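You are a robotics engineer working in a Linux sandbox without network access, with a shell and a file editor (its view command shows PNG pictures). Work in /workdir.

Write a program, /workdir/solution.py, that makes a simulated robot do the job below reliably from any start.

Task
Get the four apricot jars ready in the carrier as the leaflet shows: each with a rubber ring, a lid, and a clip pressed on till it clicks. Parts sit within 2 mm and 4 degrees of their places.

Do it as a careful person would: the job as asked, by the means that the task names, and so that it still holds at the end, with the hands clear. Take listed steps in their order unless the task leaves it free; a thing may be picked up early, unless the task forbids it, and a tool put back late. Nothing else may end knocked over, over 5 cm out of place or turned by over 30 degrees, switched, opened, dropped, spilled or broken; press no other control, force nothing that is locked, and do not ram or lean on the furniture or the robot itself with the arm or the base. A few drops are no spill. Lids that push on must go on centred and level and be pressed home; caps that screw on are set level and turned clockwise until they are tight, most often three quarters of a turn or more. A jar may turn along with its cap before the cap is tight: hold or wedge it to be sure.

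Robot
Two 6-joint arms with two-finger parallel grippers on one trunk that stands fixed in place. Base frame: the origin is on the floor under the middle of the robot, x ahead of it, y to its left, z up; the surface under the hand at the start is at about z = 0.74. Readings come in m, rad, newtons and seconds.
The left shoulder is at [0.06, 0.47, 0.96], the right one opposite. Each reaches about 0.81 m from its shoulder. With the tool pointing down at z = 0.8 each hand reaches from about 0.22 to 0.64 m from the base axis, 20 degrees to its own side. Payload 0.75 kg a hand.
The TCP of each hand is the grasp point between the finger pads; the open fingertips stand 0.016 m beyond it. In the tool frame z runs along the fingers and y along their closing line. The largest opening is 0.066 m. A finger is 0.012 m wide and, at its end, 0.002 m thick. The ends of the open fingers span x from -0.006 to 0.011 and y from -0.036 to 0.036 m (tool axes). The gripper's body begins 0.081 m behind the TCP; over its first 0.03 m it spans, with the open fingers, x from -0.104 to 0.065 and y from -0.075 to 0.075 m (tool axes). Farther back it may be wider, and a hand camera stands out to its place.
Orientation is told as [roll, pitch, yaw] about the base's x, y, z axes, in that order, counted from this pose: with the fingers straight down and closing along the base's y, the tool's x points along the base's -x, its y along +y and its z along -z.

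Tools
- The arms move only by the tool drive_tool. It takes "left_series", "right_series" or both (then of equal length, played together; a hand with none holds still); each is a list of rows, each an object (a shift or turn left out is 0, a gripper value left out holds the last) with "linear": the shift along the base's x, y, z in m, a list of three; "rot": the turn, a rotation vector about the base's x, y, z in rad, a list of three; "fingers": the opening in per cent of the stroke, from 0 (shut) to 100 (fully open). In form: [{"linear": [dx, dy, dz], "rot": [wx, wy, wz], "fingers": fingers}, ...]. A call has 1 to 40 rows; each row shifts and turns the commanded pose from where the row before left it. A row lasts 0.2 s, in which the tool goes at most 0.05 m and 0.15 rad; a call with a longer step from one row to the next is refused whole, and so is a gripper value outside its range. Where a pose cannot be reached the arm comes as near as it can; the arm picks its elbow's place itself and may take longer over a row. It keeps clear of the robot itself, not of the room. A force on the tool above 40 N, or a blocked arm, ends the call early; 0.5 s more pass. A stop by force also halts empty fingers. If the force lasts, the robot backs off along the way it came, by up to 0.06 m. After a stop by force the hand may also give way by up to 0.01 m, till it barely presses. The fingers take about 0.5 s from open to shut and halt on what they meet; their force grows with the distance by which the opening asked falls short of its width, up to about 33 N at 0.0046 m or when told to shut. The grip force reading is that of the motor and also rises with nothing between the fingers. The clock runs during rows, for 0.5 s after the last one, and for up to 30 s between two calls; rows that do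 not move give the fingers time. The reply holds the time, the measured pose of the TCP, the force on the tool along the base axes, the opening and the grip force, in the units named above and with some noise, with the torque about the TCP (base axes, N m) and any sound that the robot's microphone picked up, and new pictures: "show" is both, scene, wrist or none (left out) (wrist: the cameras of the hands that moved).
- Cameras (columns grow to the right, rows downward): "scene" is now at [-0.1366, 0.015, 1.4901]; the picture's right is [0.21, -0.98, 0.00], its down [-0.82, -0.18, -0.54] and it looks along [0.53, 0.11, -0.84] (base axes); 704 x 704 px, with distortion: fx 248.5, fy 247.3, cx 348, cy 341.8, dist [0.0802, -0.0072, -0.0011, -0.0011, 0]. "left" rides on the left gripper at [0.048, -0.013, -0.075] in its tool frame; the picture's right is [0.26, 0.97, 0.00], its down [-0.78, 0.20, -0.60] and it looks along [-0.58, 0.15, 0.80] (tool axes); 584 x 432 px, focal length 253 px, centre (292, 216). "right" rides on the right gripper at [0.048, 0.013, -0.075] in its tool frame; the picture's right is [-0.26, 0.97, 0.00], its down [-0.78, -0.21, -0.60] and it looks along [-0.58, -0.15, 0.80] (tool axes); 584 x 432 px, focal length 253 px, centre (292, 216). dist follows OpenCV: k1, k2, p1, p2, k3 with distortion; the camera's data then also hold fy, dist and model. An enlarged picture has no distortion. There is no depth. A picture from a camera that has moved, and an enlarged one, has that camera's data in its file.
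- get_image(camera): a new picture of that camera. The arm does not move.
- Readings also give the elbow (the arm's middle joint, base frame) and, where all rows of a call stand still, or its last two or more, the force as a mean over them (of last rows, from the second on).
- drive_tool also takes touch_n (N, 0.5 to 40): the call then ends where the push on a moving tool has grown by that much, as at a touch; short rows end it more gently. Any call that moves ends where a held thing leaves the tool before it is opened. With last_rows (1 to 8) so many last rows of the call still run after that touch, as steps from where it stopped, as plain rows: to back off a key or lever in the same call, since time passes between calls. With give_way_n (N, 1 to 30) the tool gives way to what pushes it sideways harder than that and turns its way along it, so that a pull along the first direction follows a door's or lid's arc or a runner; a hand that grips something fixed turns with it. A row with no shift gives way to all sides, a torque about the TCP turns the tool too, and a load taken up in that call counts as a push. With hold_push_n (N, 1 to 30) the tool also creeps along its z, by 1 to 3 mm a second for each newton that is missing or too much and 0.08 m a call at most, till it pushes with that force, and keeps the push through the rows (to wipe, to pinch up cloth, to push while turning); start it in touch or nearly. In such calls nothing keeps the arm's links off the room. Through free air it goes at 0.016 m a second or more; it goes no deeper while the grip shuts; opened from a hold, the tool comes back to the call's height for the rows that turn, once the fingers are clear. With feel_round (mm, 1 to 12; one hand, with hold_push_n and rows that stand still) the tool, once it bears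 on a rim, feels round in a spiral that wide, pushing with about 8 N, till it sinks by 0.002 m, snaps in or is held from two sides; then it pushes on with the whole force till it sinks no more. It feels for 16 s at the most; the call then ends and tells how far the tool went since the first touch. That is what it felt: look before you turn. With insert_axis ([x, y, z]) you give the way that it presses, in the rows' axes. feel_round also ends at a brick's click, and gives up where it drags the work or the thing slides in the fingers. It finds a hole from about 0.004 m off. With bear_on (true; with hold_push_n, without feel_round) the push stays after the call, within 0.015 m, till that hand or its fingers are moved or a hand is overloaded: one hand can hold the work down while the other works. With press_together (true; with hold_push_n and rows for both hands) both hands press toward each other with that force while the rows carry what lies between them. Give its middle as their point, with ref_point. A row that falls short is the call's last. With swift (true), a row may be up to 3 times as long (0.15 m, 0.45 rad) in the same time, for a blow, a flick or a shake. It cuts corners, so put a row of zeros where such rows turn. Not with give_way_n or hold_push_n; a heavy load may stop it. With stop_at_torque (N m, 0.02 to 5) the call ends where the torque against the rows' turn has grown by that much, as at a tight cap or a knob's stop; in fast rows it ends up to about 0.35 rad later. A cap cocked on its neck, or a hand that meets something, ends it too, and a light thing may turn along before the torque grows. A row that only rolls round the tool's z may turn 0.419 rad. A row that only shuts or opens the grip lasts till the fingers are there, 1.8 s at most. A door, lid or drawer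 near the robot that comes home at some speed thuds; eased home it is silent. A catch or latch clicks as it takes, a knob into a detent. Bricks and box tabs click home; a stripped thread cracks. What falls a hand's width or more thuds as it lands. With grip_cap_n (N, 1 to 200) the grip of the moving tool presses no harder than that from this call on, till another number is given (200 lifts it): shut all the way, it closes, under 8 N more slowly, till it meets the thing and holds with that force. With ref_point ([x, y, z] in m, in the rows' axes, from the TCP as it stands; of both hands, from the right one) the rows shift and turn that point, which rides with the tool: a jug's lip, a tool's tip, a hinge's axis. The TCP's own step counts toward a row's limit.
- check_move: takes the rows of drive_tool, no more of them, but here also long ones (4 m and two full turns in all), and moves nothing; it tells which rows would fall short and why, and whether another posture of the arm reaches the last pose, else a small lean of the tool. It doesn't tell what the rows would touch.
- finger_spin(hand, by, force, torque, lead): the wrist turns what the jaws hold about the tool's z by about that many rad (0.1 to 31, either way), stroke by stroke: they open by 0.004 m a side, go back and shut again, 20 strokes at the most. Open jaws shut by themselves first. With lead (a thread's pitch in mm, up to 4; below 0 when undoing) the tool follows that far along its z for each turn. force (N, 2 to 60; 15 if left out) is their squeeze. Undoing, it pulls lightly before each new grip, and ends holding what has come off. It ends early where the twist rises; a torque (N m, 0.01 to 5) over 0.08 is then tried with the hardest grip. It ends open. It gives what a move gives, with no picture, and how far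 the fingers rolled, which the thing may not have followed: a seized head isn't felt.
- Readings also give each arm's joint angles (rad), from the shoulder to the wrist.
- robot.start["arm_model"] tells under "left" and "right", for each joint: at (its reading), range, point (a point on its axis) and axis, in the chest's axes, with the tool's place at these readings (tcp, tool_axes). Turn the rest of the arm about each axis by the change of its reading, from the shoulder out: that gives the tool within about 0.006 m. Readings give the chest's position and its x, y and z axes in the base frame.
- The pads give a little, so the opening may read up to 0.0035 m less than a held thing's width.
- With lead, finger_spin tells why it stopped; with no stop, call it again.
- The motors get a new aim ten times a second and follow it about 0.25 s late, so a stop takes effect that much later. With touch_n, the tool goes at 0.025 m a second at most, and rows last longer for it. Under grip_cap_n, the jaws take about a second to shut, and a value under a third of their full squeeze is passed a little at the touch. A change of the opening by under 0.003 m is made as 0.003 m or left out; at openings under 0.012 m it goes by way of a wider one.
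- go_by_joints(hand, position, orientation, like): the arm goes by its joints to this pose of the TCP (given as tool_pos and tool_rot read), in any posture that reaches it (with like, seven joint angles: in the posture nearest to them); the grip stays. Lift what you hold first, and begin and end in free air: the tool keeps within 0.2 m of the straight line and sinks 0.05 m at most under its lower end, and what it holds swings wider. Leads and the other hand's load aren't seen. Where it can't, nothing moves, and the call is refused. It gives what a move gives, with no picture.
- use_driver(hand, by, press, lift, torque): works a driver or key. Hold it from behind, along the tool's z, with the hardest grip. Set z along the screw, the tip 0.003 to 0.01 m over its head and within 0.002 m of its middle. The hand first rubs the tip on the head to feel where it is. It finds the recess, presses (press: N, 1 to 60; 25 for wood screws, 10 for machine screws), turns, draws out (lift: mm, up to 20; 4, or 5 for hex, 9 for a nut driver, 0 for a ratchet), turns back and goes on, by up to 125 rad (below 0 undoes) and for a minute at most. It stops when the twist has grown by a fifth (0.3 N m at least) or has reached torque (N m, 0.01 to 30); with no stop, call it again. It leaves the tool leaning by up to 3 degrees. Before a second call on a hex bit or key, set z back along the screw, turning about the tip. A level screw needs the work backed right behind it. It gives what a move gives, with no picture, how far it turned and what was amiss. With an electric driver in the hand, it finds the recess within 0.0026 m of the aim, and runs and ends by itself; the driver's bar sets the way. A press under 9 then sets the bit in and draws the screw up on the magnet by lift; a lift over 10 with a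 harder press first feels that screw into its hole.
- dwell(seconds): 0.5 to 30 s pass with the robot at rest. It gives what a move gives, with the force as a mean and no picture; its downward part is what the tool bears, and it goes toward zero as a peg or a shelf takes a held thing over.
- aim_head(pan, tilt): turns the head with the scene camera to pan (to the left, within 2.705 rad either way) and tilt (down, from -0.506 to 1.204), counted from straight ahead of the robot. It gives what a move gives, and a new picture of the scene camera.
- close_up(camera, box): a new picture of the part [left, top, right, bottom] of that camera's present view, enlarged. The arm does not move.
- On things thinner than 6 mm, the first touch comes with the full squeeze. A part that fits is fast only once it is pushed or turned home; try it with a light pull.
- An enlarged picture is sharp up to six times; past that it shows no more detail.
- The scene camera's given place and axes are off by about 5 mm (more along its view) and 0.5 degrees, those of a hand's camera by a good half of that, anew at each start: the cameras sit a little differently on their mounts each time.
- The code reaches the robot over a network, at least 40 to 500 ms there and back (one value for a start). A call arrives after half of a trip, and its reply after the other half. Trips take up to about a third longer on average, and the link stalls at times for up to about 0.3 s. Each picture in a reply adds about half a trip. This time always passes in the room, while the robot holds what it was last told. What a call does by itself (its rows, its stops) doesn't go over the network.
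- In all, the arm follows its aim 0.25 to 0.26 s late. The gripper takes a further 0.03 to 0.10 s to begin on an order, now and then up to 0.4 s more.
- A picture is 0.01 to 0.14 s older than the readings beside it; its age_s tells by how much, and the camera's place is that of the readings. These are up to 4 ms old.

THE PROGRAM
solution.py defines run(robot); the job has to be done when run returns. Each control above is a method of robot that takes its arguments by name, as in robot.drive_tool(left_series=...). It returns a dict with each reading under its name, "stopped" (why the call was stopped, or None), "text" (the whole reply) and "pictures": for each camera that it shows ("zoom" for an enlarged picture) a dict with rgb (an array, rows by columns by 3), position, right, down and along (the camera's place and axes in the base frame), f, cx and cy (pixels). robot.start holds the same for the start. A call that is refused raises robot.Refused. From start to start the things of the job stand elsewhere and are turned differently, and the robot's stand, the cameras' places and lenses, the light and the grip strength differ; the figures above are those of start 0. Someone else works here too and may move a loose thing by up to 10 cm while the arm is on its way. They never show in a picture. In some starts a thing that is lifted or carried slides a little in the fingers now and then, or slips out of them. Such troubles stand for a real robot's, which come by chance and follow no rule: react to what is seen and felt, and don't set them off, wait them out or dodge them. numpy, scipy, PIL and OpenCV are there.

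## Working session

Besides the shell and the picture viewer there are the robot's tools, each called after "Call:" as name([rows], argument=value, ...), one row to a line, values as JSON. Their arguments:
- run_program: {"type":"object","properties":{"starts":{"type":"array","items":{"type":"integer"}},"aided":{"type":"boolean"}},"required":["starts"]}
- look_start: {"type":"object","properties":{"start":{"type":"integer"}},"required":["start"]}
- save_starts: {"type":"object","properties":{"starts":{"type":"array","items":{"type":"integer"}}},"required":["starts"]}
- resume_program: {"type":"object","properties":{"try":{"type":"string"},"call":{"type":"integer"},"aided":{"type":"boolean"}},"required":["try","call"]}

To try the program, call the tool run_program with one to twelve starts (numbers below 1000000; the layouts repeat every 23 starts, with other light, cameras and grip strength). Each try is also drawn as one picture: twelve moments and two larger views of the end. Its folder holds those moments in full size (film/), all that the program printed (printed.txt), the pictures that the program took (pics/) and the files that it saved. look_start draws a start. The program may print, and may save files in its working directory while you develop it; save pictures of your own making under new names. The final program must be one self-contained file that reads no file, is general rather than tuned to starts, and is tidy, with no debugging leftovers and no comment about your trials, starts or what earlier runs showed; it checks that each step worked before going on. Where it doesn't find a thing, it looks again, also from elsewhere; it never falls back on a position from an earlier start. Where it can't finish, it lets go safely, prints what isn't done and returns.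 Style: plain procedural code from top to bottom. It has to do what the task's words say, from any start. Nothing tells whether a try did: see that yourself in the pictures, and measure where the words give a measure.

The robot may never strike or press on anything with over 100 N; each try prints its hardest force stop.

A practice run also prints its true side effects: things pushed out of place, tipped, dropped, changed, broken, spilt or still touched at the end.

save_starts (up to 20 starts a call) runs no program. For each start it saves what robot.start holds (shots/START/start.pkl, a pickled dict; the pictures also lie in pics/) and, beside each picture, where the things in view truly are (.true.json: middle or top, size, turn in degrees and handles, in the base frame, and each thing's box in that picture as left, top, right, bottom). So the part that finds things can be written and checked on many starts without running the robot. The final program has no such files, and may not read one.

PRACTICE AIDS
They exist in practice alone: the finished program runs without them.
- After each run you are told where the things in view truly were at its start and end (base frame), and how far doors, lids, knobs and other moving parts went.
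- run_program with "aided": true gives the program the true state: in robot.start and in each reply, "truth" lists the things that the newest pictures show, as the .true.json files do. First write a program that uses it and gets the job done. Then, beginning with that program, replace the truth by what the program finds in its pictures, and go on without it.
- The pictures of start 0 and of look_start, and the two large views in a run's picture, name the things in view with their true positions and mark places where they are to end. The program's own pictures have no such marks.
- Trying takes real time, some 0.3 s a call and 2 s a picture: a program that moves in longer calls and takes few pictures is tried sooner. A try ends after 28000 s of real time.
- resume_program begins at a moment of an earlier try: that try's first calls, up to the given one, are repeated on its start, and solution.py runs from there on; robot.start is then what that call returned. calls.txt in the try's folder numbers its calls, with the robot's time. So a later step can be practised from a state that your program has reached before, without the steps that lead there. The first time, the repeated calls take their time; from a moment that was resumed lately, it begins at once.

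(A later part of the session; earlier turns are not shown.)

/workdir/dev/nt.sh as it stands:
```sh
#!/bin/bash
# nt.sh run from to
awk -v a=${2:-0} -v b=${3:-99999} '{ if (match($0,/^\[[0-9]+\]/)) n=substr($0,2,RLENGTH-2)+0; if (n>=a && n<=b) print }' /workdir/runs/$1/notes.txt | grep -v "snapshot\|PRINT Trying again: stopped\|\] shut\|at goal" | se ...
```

```bash
cd /workdir && W=135 bash dev/nt.sh 047_start105 600 1544 | grep -v "landed\|\] press\|hover\|\] base\|under clip\|under ring"
```

```text
[606] hold lid 0.69/0.70 (0.2 0.0 -1.9 0.9 3.1 -0.9) err (0.8 -0.0 -0.9) tilt 0/0 
[620] see lid 0.93 moved (-1.2 -0.6 -0.5) err (0.7 0.1 -0.3) tilt 0/0 
[620] inspect lid (1.3 0.5) 0.0 TRUE (-1.0 0.0 -0.2) tilt 0 yaw 13
[624] SEAT 3 0.96 j(0.1 0.8) r(0.2 1.0) l(-1.1 0.2) tw 0.0 TRUE (-1 -1 0.0) (-1 0 0.4) (-1 0 -0.2) tilt 0 yaw 13
[627] see clip 0.76 moved (0.1 -0.5 -1.8) err (0.4 -1.0 -1.4) tilt 90/90 
[627] PLAN clip 0 @-65,346,5 t90 left 17 1 tilt 1 cost 4.6 @-215,-28,-3 t90
[630] PRINT Setback: the clip is no longer there
[635] gone clip @-65,346,5 t90 0.039519683842529255
[635] found clip @5,309,7 t90 0.65
[638] see clip 0.73 moved (0.5 0.4 -0.9) err (1.2 -0.0 -0.8) tilt 90/90 
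[638] PLAN clip 0 @-135,323,-4 t90 left 4 0 tilt 15 cost 4.6 @-215,42,-3 t90
[649] hold clip 0.53/0.53 (-0.4 0.2 0.5 5.5 -4.6 0.3) err (0.6 0.1 -1.1) tilt 90/90 
[664] see clip 0.80 moved (1.6 1.1 -1.4) err (0.6 -0.3 -1.5) tilt 90/90 
[664] PLAN clip 0 @-213,43,-5 t90 right 7 0 tilt 30 cost 1.6 seat
[679] hold clip 0.70/0.70 (-1.2 0.1 1.4 -1.6 -7.2 -11.1) err (1.1 0.8 -0.3) tilt 1/1 
[695] TEXT heard: snap
[701] under lid 0.93 55 (0.6 0.6) TRUE (1.0 2.0 -0.2) jar (-0.0 1.0 0.0) 
[705] SEAT 0 0.72 j(0.9 1.1) r(1.7 1.6) l(1.5 1.8) c(0.9 1.1) tw 0.5 TRUE (-0 1 0.0) (1 2 0.4) (1 2 -0.2) (-0 1 0.1) tilt 0 yaw 90
[715] recentre clip 0 (-0.7 -1.3 0.0) twist 0.5 right tilt 48 closing [-0.71  0.71] F [ 0.  1. -1.] open 54.3
[727] under lid 0.93 52 (0.8 0.4) TRUE (-0.0 -1.0 -0.2) jar (-0.0 -1.0 0.0) 
[731] SEAT 0 0.69 j(0.3 -1.2) r(0.9 -0.5) l(1.0 -0.8) c(0.3 -1.2) tw 0.1 TRUE (-0 -1 0.0) (-0 -1 0.4) (-0 -1 -0.2) (-0 -1 0.1) tilt 0 y
[744] recentre clip 0 (1.2 0.3 0.0) twist 0.1 right tilt 53 closing [-0.87  0.49] F [-0. -0. -0.] open 53.8
[757] under lid 0.96 52 (0.7 0.0) TRUE (1.0 0.0 -0.2) jar (1.0 0.0 0.0) 
[761] SEAT 0 0.67 j(1.1 0.0) r(1.4 0.6) l(1.8 0.1) c(1.1 0.0) tw 2.4 TRUE (1 0 0.0) (1 1 0.4) (1 0 -0.2) (1 0 0.1) tilt 0 yaw 92
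[772] recentre clip 0 (-0.8 -0.3 0.0) twist 2.4 right tilt 48 closing [-0.71  0.7 ] F [ 4.  3. -0.] open 54.3
[784] under lid 0.93 52 (0.4 0.1) TRUE (-1.0 -1.0 -0.2) jar (-2.0 -1.0 0.0) 
[788] SEAT 0 0.71 j(-1.3 -0.9) r(-0.9 -0.4) l(-0.9 -0.7) c(-1.3 -0.9) tw 0.6 TRUE (-2 -1 0.0) (-1 -1 0.4) (-1 -1 -0.2) (-2 -1 0.1) tilt
[796] recentre clip 0 (2.0 0.4 0.0) twist 0.6 right tilt 53 closing [-0.87  0.5 ] F [-1. -1.  0.] open 53.6
[809] under lid 0.94 51 (0.4 -0.3) TRUE (1.0 -1.0 -0.2) jar (-0.0 -1.0 0.0) 
[813] SEAT 0 0.65 j(0.7 -1.0) r(0.7 -0.6) l(1.0 -1.3) c(0.7 -1.0) tw 1.2 TRUE (-0 -1 0.0) (-0 -1 0.4) (1 -1 -0.2) (-0 -1 0.1) tilt 0 ya
[822] recentre clip 0 (0.5 0.3 0.0) twist 1.2 right tilt 53 closing [-0.87  0.5 ] F [2. 2. 0.] open 53.6
[830] under lid 0.95 53 (-0.5 -0.1) TRUE (-0.0 -1.0 -0.2) jar (1.0 -1.0 0.0) 
[834] SEAT 0 0.72 j(1.1 -0.8) r(1.2 -0.4) l(0.6 -0.9) c(1.1 -0.8) tw 1.9 TRUE (1 -1 0.0) (1 -1 0.4) (-0 -1 -0.2) (1 -1 0.1) tilt 0 yaw 
[845] recentre clip 0 (0.6 -0.2 0.0) twist 1.9 right tilt 53 closing [-0.87  0.5 ] F [ 2.  2. -0.] open 53.8
[852] under lid 0.94 51 (-0.1 -0.6) TRUE (-0.0 0.0 -0.2) jar (-0.0 0.0 0.0) 
[856] SEAT 0 0.68 j(0.7 -0.0) r(0.9 0.3) l(0.5 -0.7) c(0.7 -0.0) tw 0.2 TRUE (-0 0 0.0) (-0 0 0.4) (-0 0 -0.2) (-0 0 0.1) tilt 0 yaw 90
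[859] see clip 0.77 moved (0.7 0.6 -1.8) err (0.6 0.3 -1.2) tilt 90/90 
[859] PLAN clip 1 @6,310,5 t90 left 7 0 tilt 30 cost 1.4 seat
[865] NOT LANDED (2.3 -1.9 12.3) F [-9.  2. 13.] open 66.0
[865] PRINT Setback: the fingers do not come down around the clip
[873] see clip 0.76 moved (-1.7 -0.7 1.5) err (0.7 -0.2 -0.5) tilt 0/0 
[873] PLAN clip 1 @-85,160,17 t0 left 9 0 tilt 30 cost 2.2 seat
[885] hold clip 0.62/0.62 (-0.6 0.4 -0.9 -2.2 -1.9 -0.2) err (1.0 -0.3 -1.0) tilt 1/0 
[890] NOT LANDED (1.2 -0.8 7.4) F [-7.  7.  0.] open 61.1
[890] PRINT Setback: the clip does not go into its place
[905] see clip 0.76 moved (1.3 2.2 -0.9) err (1.2 -0.1 -0.8) tilt 0/0 
[905] PLAN clip 1 @-84,162,17 t0 left 13 1 tilt 30 cost 3.8 seat
[916] hold clip 0.68/0.68 (-0.5 0.1 -0.6 -10.9 -3.5 8.2) err (0.7 -0.3 -0.5) tilt 1/1 
[932] TEXT heard: snap
[938] under lid 0.93 52 (-0.1 0.0) TRUE (-0.0 0.0 -0.2) jar (-0.0 0.0 0.0) 
[942] SEAT 1 0.69 j(0.9 0.1) r(0.6 0.0) l(0.8 0.2) c(0.9 0.1) tw 0.1 TRUE (-0 0 0.0) (-0 0 0.4) (-0 0 -0.2) (-0 0 0.1) tilt 0 yaw -90
[945] see clip 0.75 moved (0.3 -0.3 0.2) err (0.7 0.3 -0.8) tilt 90/90 
[945] PLAN clip 2 @6,310,5 t90 left 16 1 tilt 15 cost 2.4 seat
[957] hold clip 0.58/0.57 (-1.3 0.3 1.1 13.2 45.9 -12.9) err (0.6 0.2 -0.4) tilt 3/3 
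[965] TEXT heard: snap
[971] under lid 0.91 52 (-0.3 -0.3) TRUE (-2.0 1.0 -0.2) jar (-1.0 1.0 0.0) 
[975] SEAT 2 0.71 j(-0.7 1.1) r(-0.3 0.7) l(-0.9 0.8) c(-0.7 1.1) tw 0.2 TRUE (-1 1 0.0) (-1 1 0.4) (-2 1 -0.2) (-1 1 0.1) tilt 0 yaw 9
[986] recentre clip 2 (0.5 -1.1 0.0) twist 0.2 right tilt 37 closing [-1. -0.] F [2. 0. 0.] open 53.6
[994] under lid 0.95 52 (0.3 -0.4) TRUE (1.0 0.0 -0.2) jar (1.0 0.0 0.0) 
[998] SEAT 2 0.75 j(1.5 0.4) r(1.6 0.6) l(1.8 -0.0) c(1.5 0.4) tw -0.5 TRUE (1 0 0.0) (1 1 0.4) (1 0 -0.2) (1 0 0.1) tilt 0 yaw 90
[1013] recentre clip 2 (-1.0 -0.7 0.0) twist -0.5 right tilt 30 closing [-0.87  0.5 ] F [1. 2. 1.] open 53.8
[1026] under lid 0.95 53 (0.7 -0.5) TRUE (-0.0 -2.0 -0.2) jar (-0.0 -1.0 0.0) 
[1030] SEAT 2 0.77 j(0.6 -1.1) r(0.9 -1.0) l(1.3 -1.6) c(0.6 -1.1) tw -0.2 TRUE (-0 -1 0.0) (-0 -1 0.4) (-0 -2 -0.2) (-0 -1 0.1) tilt 0
[1039] recentre clip 2 (-0.8 1.0 0.0) twist -0.2 left tilt 37 closing [0.86 0.5 ] F [ 4. -4.  0.] open 54.3
[1049] under lid 0.88 49 (0.8 -0.1) TRUE (-0.0 1.0 -0.2) jar (-1.0 1.0 0.0) 
[1053] SEAT 2 0.76 j(0.2 1.3) r(0.2 1.6) l(1.1 1.2) c(0.2 1.3) tw -0.2 TRUE (-1 1 0.0) (-1 2 0.4) (-0 1 -0.2) (-1 1 0.1) tilt 0 yaw 90
[1064] recentre clip 1 (-0.0 0.5 0.0) twist 0.1 left tilt 37 closing [0.86 0.5 ] F [ 3. -2.  0.] open 53.8
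[1075] under lid 0.96 53 (0.1 0.1) TRUE (1.0 0.0 -0.2) jar (1.0 0.0 0.0) 
[1092] recentre clip 1 (0.6 0.7 0.0) twist 0.0 left tilt 38 closing [-0.87 -0.5 ] F [ 4. -2.  0.] open 53.6
[1105] under lid 0.95 55 (0.0 -0.0) TRUE (-0.0 1.0 -0.2) jar (-0.0 1.0 0.0) 
[1109] SEAT 1 0.69 j(0.6 0.9) r(0.7 1.0) l(0.6 0.9) c(0.6 0.9) tw 1.5 TRUE (-0 1 0.0) (-0 1 0.4) (-0 1 -0.2) (-0 1 0.1) tilt 0 yaw -89
[1117] recentre clip 1 (1.1 0.7 0.0) twist 1.5 left tilt 48 closing [0.71 0.71] F [-3.  1.  0.] open 54.3
[1126] under lid 0.80 44 (0.0 0.6) TRUE (-2.0 0.0 -0.2) jar (-2.0 0.0 0.0) 
[1130] SEAT 1 0.73 j(-1.3 0.4) r(-1.2 0.6) l(-1.3 1.0) c(-1.3 0.4) tw 0.0 TRUE (-2 0 0.0) (-2 0 0.4) (-2 0 -0.2) (-2 0 0.1) tilt 0 yaw 
[1140] NOT LANDED (2.0 -3.6 7.8) F [-8.  4.  1.] open 66.0
[1140] PRINT Setback: the fingers do not come down around the jar
[1157] recentre clip 1 (1.6 -0.1 0.0) twist 0.0 left tilt 30 closing [0.7  0.71] F [-4.  2.  0.] open 54.1
[1166] under lid 0.93 53 (-0.4 0.3) TRUE (-1.0 1.0 -0.2) jar (-1.0 1.0 0.0) 
[1170] SEAT 1 0.71 j(-0.3 1.3) r(-0.3 1.3) l(-0.7 1.6) c(-0.3 1.3) tw 0.0 TRUE (-1 1 0.0) (-1 1 0.4) (-1 1 -0.2) (-1 1 0.1) tilt 0 yaw 
[1179] recentre clip 1 (0.9 -1.1 0.0) twist 0.0 left tilt 43 closing [0.97 0.25] F [-4.  2.  0.] open 54.3
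[1191] under lid 0.96 53 (-0.0 0.4) TRUE (1.0 0.0 -0.2) jar (1.0 0.0 0.0) 
[1195] SEAT 1 0.71 j(1.3 -0.2) r(1.2 -0.2) l(1.3 0.2) c(1.3 -0.2) tw 0.1 TRUE (1 0 0.0) (1 0 0.4) (1 0 -0.2) (1 0 0.1) tilt 0 yaw -90
[1207] recentre clip 2 (0.1 -1.4 0.0) twist -0.3 right tilt 30 closing [-0.97  0.26] F [6. 6. 0.] open 54.3
[1214] under lid 0.93 51 (-0.3 -0.2) TRUE (-2.0 -1.0 -0.2) jar (-1.0 -1.0 0.0) 
[1218] SEAT 2 0.76 j(-0.7 -0.7) r(-0.9 -0.7) l(-1.0 -0.9) c(-0.7 -0.7) tw 0.4 TRUE (-1 -1 0.0) (-2 -1 0.4) (-2 -1 -0.2) (-1 -1 0.1) til
[1229] recentre clip 1 (-1.3 0.3 0.0) twist 0.1 left tilt 43 closing [0.97 0.26] F [-4.  2. -1.] open 54.3
[1238] under lid 0.96 53 (0.2 0.7) TRUE (-0.0 2.0 -0.2) jar (-0.0 1.0 0.0) 
[1242] SEAT 1 0.73 j(-0.1 1.1) r(-0.2 1.4) l(0.1 1.8) c(-0.1 1.1) tw -0.7 TRUE (-0 1 0.0) (-1 1 0.4) (-0 2 -0.2) (-0 1 0.1) tilt 0 yaw 
[1254] recentre clip 1 (0.6 -0.8 0.0) twist -0.7 left tilt 37 closing [0.87 0.49] F [ 5. -3.  0.] open 53.8
[1268] under lid 0.96 53 (-0.3 0.5) TRUE (-0.0 1.0 -0.2) jar (-0.0 1.0 0.0) 
[1272] SEAT 1 0.71 j(0.7 0.8) r(0.4 1.0) l(0.4 1.3) c(0.7 0.8) tw -0.4 TRUE (-0 1 0.0) (-0 1 0.4) (-0 1 -0.2) (-0 1 0.1) tilt 0 yaw -91
[1282] recentre clip 2 (0.7 0.7 0.0) twist 0.4 left tilt 37 closing [0.87 0.5 ] F [ 3. -3. -0.] open 54.1
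[1293] under lid 0.91 50 (0.0 -0.1) TRUE (-0.0 1.0 -0.2) jar (-0.0 1.0 0.0) 
[1297] SEAT 2 0.75 j(0.3 1.2) r(0.2 1.3) l(0.3 1.2) c(0.3 1.2) tw 0.3 TRUE (-0 1 0.0) (-0 1 0.4) (-0 1 -0.2) (-0 1 0.1) tilt 0 yaw 90
[1300] see clip 0.75 moved (-0.7 -0.4 -0.9) err ? 
[1300] PLAN clip 3 @-111,-142,5 t90 right 17 1 tilt 0 cost 4.7 @-215,-28,-3 t90
[1312] hold clip 0.58/0.58 (-1.1 0.1 -0.2 -9.1 -2.4 0.0) err ? 
[1334] recentre clip 2 (0.5 -1.5 0.0) twist 0.2 right tilt 30 closing [-0.97  0.26] F [2. 1. 0.] open 54.3
[1343] under lid 0.95 52 (0.2 0.3) TRUE (1.0 1.0 -0.2) jar (1.0 0.0 0.0) 
[1347] SEAT 2 0.75 j(1.7 0.4) r(1.9 0.7) l(1.8 0.7) c(1.7 0.4) tw -0.5 TRUE (1 0 0.0) (1 1 0.4) (1 1 -0.2) (1 0 0.1) tilt 0 yaw 90
[1355] recentre clip 2 (-0.8 0.1 0.0) twist -0.5 left tilt 30 closing [0.87 0.5 ] F [ 6. -7. -1.] open 54.3
[1363] under lid 0.91 51 (0.5 0.5) TRUE (-0.0 2.0 -0.2) jar (-1.0 1.0 0.0) 
[1367] SEAT 2 0.77 j(-0.1 1.3) r(0.0 1.6) l(0.4 1.8) c(-0.1 1.3) tw -0.0 TRUE (-1 1 0.0) (-1 2 0.4) (-0 2 -0.2) (-1 1 0.1) tilt 0 yaw 9
[1376] recentre clip 2 (-0.0 -1.2 0.0) twist -0.0 right tilt 28 closing [ 0.87 -0.5 ] F [ 2.  1. -0.] open 54.1
[1383] under lid 0.93 54 (0.3 0.5) TRUE (-0.0 -1.0 -0.2) jar (-0.0 -1.0 0.0) 
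[1387] SEAT 2 0.74 j(0.4 -1.1) r(0.4 -0.9) l(0.7 -0.6) c(0.4 -1.1) tw -0.3 TRUE (-0 -1 0.0) (-0 -1 0.4) (-0 -1 -0.2) (-0 -1 0.1) tilt 0
[1390] see clip 0.73 moved (0.0 0.3 -1.0) err ? 
[1390] PLAN clip 3 @-215,-28,-4 t90 left 8 0 tilt 45 cost 1.1 seat
[1401] hold clip 0.68/0.68 (-2.1 0.1 2.4 -8.3 -32.3 -11.7) err ? 
[1416] TEXT heard: snap
[1422] under lid 0.97 56 (0.5 0.2) TRUE (1.0 2.0 -0.2) jar (-0.0 1.0 0.0) 
[1426] SEAT 3 0.79 j(0.5 1.4) r(1.2 1.5) l(1.0 1.6) c(0.5 1.4) tw 0.1 TRUE (-0 1 0.0) (1 1 0.4) (1 2 -0.2) ??
[1436] recentre clip 3 (-0.2 -1.3 0.0) twist 0.1 left tilt 15 closing [-0.97 -0.26] F [-4.  2.  0.] open 54.3
[1449] under lid 0.87 45 (0.1 0.4) TRUE (1.0 0.0 -0.2) jar (1.0 0.0 0.0) 
[1453] SEAT 3 0.76 j(1.5 0.0) r(1.4 -0.1) l(1.6 0.4) c(1.5 0.0) tw 0.3 TRUE (1 0 0.0) (1 0 0.4) (1 0 -0.2) ??
[1464] recentre clip 3 (-0.8 0.4 0.0) twist 0.3 left tilt 12 closing [0.87 0.5 ] F [ 6. -6. -0.] open 54.1
[1478] under lid 0.80 45 (0.5 0.5) TRUE (1.0 0.0 -0.2) jar (1.0 0.0 0.0) 
[1489] recentre clip 3 (-0.4 0.9 0.0) twist 0.4 left tilt 12 closing [0.71 0.71] F [ 3. -3.  0.] open 54.1
[1500] under lid 0.91 51 (0.3 0.0) TRUE (-0.0 1.0 -0.2) jar (-0.0 1.0 0.0) 
[1504] SEAT 3 0.78 j(0.4 1.2) r(0.7 1.1) l(0.6 1.3) c(0.4 1.2) tw -0.3 TRUE (-0 1 0.0) (-0 1 0.4) (-0 1 -0.2) ??
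[1514] recentre clip 3 (-0.7 -1.1 0.0) twist -0.3 left tilt 43 closing [ 0.97 -0.26] F [ 3. -2. -0.] open 54.1
[1520] under lid 0.79 45 (0.3 0.5) TRUE (1.0 -1.0 -0.2) jar (1.0 -1.0 0.0) 
[1524] SEAT 3 0.74 j(1.0 -0.7) r(1.1 -0.8) l(1.4 -0.2) c(1.0 -0.7) tw 1.0 TRUE (1 -1 0.0) (1 -1 0.4) (1 -1 -0.2) ??
[1531] recentre clip 3 (-0.6 1.0 0.0) twist 1.0 left tilt 28 closing [-0.87 -0.49] F [-0. -0. -0.] open 53.8
[1540] under lid 0.95 54 (0.2 -0.4) TRUE (-0.0 0.0 -0.2) jar (-0.0 0.0 0.0) 
[1544] SEAT 3 0.74 j(0.6 0.2) r(0.6 0.0) l(0.8 -0.2) c(0.6 0.2) tw 0.2 TRUE (-0 0 0.0) (-0 0 0.4) (-0 0 -0.2) ??
[1544] PRINT All four jars are ready in the carrier.
```

```bash
cd /workdir && ls && wc -l src/*.py && W=150 bash dev/nt.sh 047_start106 880 960
```

```text
dev
final_v1.py
pics
runs
shots
solution.py
src
src_v1
src_v2
src_v3
src_v4
src_v5
src_v6
start0
    86 src/a_head.py
    92 src/b_arm.py
   161 src/c_motion.py
   305 src/d_pictures.py
   215 src/e_shapes.py
   403 src/f_scene.py
   217 src/g_travel.py
   193 src/h_plan.py
   608 src/i_work.py
  2280 total
[881] recentre clip 2 (1.2 0.6 -0.0) twist 0.5 right tilt 43 closing [-0.86  0.5 ] F [3. 1. 0.] open 54.1
[887] under clip 0.72 (-0.0 1.1 -0.0) 
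[887] under lid 0.96 52 (-0.3 -0.8) TRUE (-0.0 -0.0 -0.2) jar (1.0 1.0 0.0) 
[887] under ring 0.47 7 (-0.4 -0.3) TRUE (1.0 1.0 0.4) jar (1.0 1.0 0.0) 
[891] SEAT 2 0.76 j(0.5 1.0) r(0.9 1.6) l(0.2 0.2) c(0.5 1.0) tw -0.6 TRUE (1 1 0.0) (1 1 0.4) (-0 -0 -0.2) (1 1 0.1) tilt 0 yaw 90
[891] SEAT 3 0.54 j(0.5 0.8) r(1.2 0.7) l(0.7 0.9) tw 0.0 TRUE (-1 1 0.0) (-0 1 0.4) ??
[900] recentre clip 2 (0.0 -1.3 -0.0) twist -0.6 right tilt 48 closing [-0.87  0.5 ] F [3. 2. 0.] open 54.3
[908] under clip 0.67 (0.1 -0.1 -0.2) 
[908] under lid 0.96 52 (-0.2 -0.8) TRUE (-0.0 -1.0 -0.2) jar (-0.0 -0.0 0.0) 
[908] under ring 0.43 6 (-0.4 -0.3) TRUE (1.0 -0.0 0.4) jar (-0.0 -0.0 0.0) 
[912] SEAT 2 0.74 j(0.4 -0.1) r(0.8 0.5) l(0.2 -0.9) c(0.4 -0.1) tw 0.3 TRUE (-0 -0 0.0) (1 -0 0.4) (-0 -1 -0.2) (-0 -0 0.1) tilt 0 yaw 91
[912] SEAT 3 0.60 j(0.5 0.8) r(1.2 0.7) l(0.7 0.9) tw 0.0 TRUE (-1 1 0.0) (-0 1 0.4) ??
[915] see lid 0.70 moved (-5.8 3.4 0.7) err ? 
[915] inspect lid (6.7 0.5) 0.1 TRUE ?
[915] PRINT Setback: the lid does not sit right
[922] see lid 0.62 moved (3.4 -2.5 -3.8) err ? 
[924] see lid 0.58 moved (5.1 -2.5 -6.0) err ? 
[924] PRINT Setback: the lid is not where it seemed to be
[928] SEAT 3 0.69 j(-0.9 1.3) r(-0.1 0.6) tw 0.0 TRUE (-1 1 0.0) (-0 1 0.4) tilt 0 yaw -35
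[928] found lid @-95,108,11 t171 0.7
[931] see lid 0.75 moved (0.2 -0.7 0.6) err (0.0 0.0 1.0) tilt 169/169 
[931] PLAN lid 3 @-95,107,11 t169 right 21 0 tilt 54 cost 8.1 @-215,-175,33 t66
[934] hover lid 0.91/0.91 moved (-0.2 -0.0 -1.2) err (-0.2 0.0 -0.2) tilt 169/169 
[942] hold lid 0.68/0.69 (0.6 -0.2 -0.5 2.0 1.4 -2.3) err (-0.2 1.9 0.6) tilt 66/66 
[954] gone lid @-215,-175,33 t66 7.352941176470588e-05
[954] found lid @-217,-140,-5 t1 0.93
[957] see lid 0.95 moved (-0.7 0.6 -0.4) err (-0.2 0.1 -0.9) tilt 0/0 
[957] PLAN lid 3 @-217,-140,-5 t0 right 6 10 tilt 30 cost 0.7 seat
[960] hover lid 0.82/0.82 moved (0.1 0.1 0.0) err (-0.1 0.2 -0.9) tilt 0/0 
```

```bash
cd /workdir && W=150 bash dev/nt.sh 047_start107 385 425; echo; W=150 bash dev/nt.sh 047_start109 585 625; echo; W=150 bash dev/nt.sh 047_start110 825 850; echo; W=150 bash dev/nt.sh 047_start134 935 965
```

```text
[394] see lid 0.87 moved (0.4 -0.4 -0.1) err (-0.5 0.5 0.1) tilt 0/0 
[394] inspect lid (0.6 0.1) 0.0 TRUE (-1.0 -1.0 -0.2) tilt 0 yaw -30
[398] SEAT 0 0.92 j(-2.0 -0.0) r(-1.5 0.6) l(-1.6 -0.4) tw 0.0 TRUE (-1 -1 0.0) (-1 -0 0.4) (-1 -1 -0.2) tilt 0 yaw -30
[401] see lid 0.10 moved (-2.7 -7.0 4.5) err ? 
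[403] see lid 0.09 moved (2.2 -12.0 2.0) err ? 
[403] PRINT Setback: the lid is not where it seemed to be
[410] see lid 0.79 moved (-0.3 -0.3 0.9) err (0.2 -0.3 0.6) tilt 0/0 
[410] PLAN lid 1 @33,-330,5 t0 right 9 19 tilt 48 cost 1.4 seat
[413] hover lid 0.79/0.81 moved (0.2 -0.4 -0.6) err (0.4 -0.7 0.1) tilt 0/0 
[423] hold lid 0.68/0.67 (-1.3 0.5 0.4 -2.4 -3.3 2.0) err (0.1 0.0 -0.5) tilt 0/0 
[423] base jar 0.45 45 (-0.7 -0.6 -0.1) err (-1.3 -0.4 -0.1) tilt 0/0 

[593] see lid 0.94 moved (-0.4 -0.8 -0.0) err (0.2 0.6 0.2) tilt 0/0 
[593] inspect lid (0.9 0.0) 0.0 TRUE (-0.0 -1.0 -0.2) tilt 0 yaw 15
[597] SEAT 1 0.94 j(0.2 0.4) r(1.4 -0.0) l(-0.2 -0.4) tw 0.0 TRUE (-0 0 0.0) (1 -1 0.4) (-0 -1 -0.2) tilt 0 yaw 15
[600] see lid 0.06 moved (0.7 -16.2 1.3) err ? 
[602] see lid 0.05 moved (-0.4 -6.9 8.2) err ? 
[602] PRINT Setback: the lid is not where it seemed to be
[606] found lid @-29,-314,5 t0 0.94
[609] see lid 0.84 moved (-0.8 -0.0 0.0) err (-0.1 -0.6 -0.1) tilt 0/0 
[609] PLAN lid 2 @-30,-314,5 t0 right 1 10 tilt 28 cost 0.1 seat
[612] hover lid 0.89/0.89 moved (0.1 0.2 -0.1) err (-0.0 -0.5 -0.2) tilt 0/0 
[622] hold lid 0.75/0.71 (0.4 0.1 0.5 -0.7 4.3 -0.3) err (-0.1 0.4 -0.8) tilt 0/0 
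[622] base jar 0.25 1 (5.6 0.8 0.0) err (5.1 1.1 -0.0) tilt 0/0 

[826] see clip 0.73 moved (2.4 0.5 -3.6) err (0.4 0.5 -1.3) tilt 90/90 
[826] PLAN clip 3 @-69,244,5 t90 left 16 1 tilt 15 cost 3.0 seat
[829] hover clip 0.68/0.67 moved (-0.1 -0.0 0.5) err (0.3 0.5 -0.8) tilt 90/90 
[838] hold clip 0.61/0.61 (0.4 -0.5 0.7 8.2 0.3 1.0) err (0.1 0.2 -0.9) tilt 0/0 
[838] base lid 0.42 30 (-0.7 -0.4 -0.2) err (-0.6 -0.2 0.2) tilt 0/0 
[838] PRINT Setback: the lid is not seen under the clip

[936] SEAT 1 0.71 j(-0.9 -0.4) r(-0.9 -0.6) l(-1.0 -0.3) c(-0.9 -0.4) tw -0.3 TRUE (-1 0 0.0) (-0 -1 0.4) (-1 0 -0.2) (-1 0 0.1) tilt 0 yaw 90
[939] see clip 0.80 moved (-0.1 -0.6 -0.3) err (0.6 -0.8 -1.1) tilt 166/166 
[939] PLAN clip 2 @-133,251,10 t166 left 27 0 tilt 44 cost 6.1 @-215,17,-3 t90
[942] hover clip 0.85/0.84 moved (-0.1 -0.0 -0.0) err (0.5 -0.8 -1.1) tilt 166/166 
[950] PRINT Setback: the fingers missed the clip
[954] gone clip @-133,251,10 t166 0.20974216458236838
[954] found clip @-152,268,-4 t90 0.75
[957] see clip 0.76 moved (-0.8 -0.7 -0.2) err (-0.0 0.2 -0.8) tilt 90/90 
[957] PLAN clip 2 @-153,268,-4 t90 left 29 0 tilt 38 cost 2.0 seat
[960] hover clip 0.76/0.75 moved (0.0 0.2 -0.1) err (-0.0 0.5 -0.9) tilt 90/90 
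```

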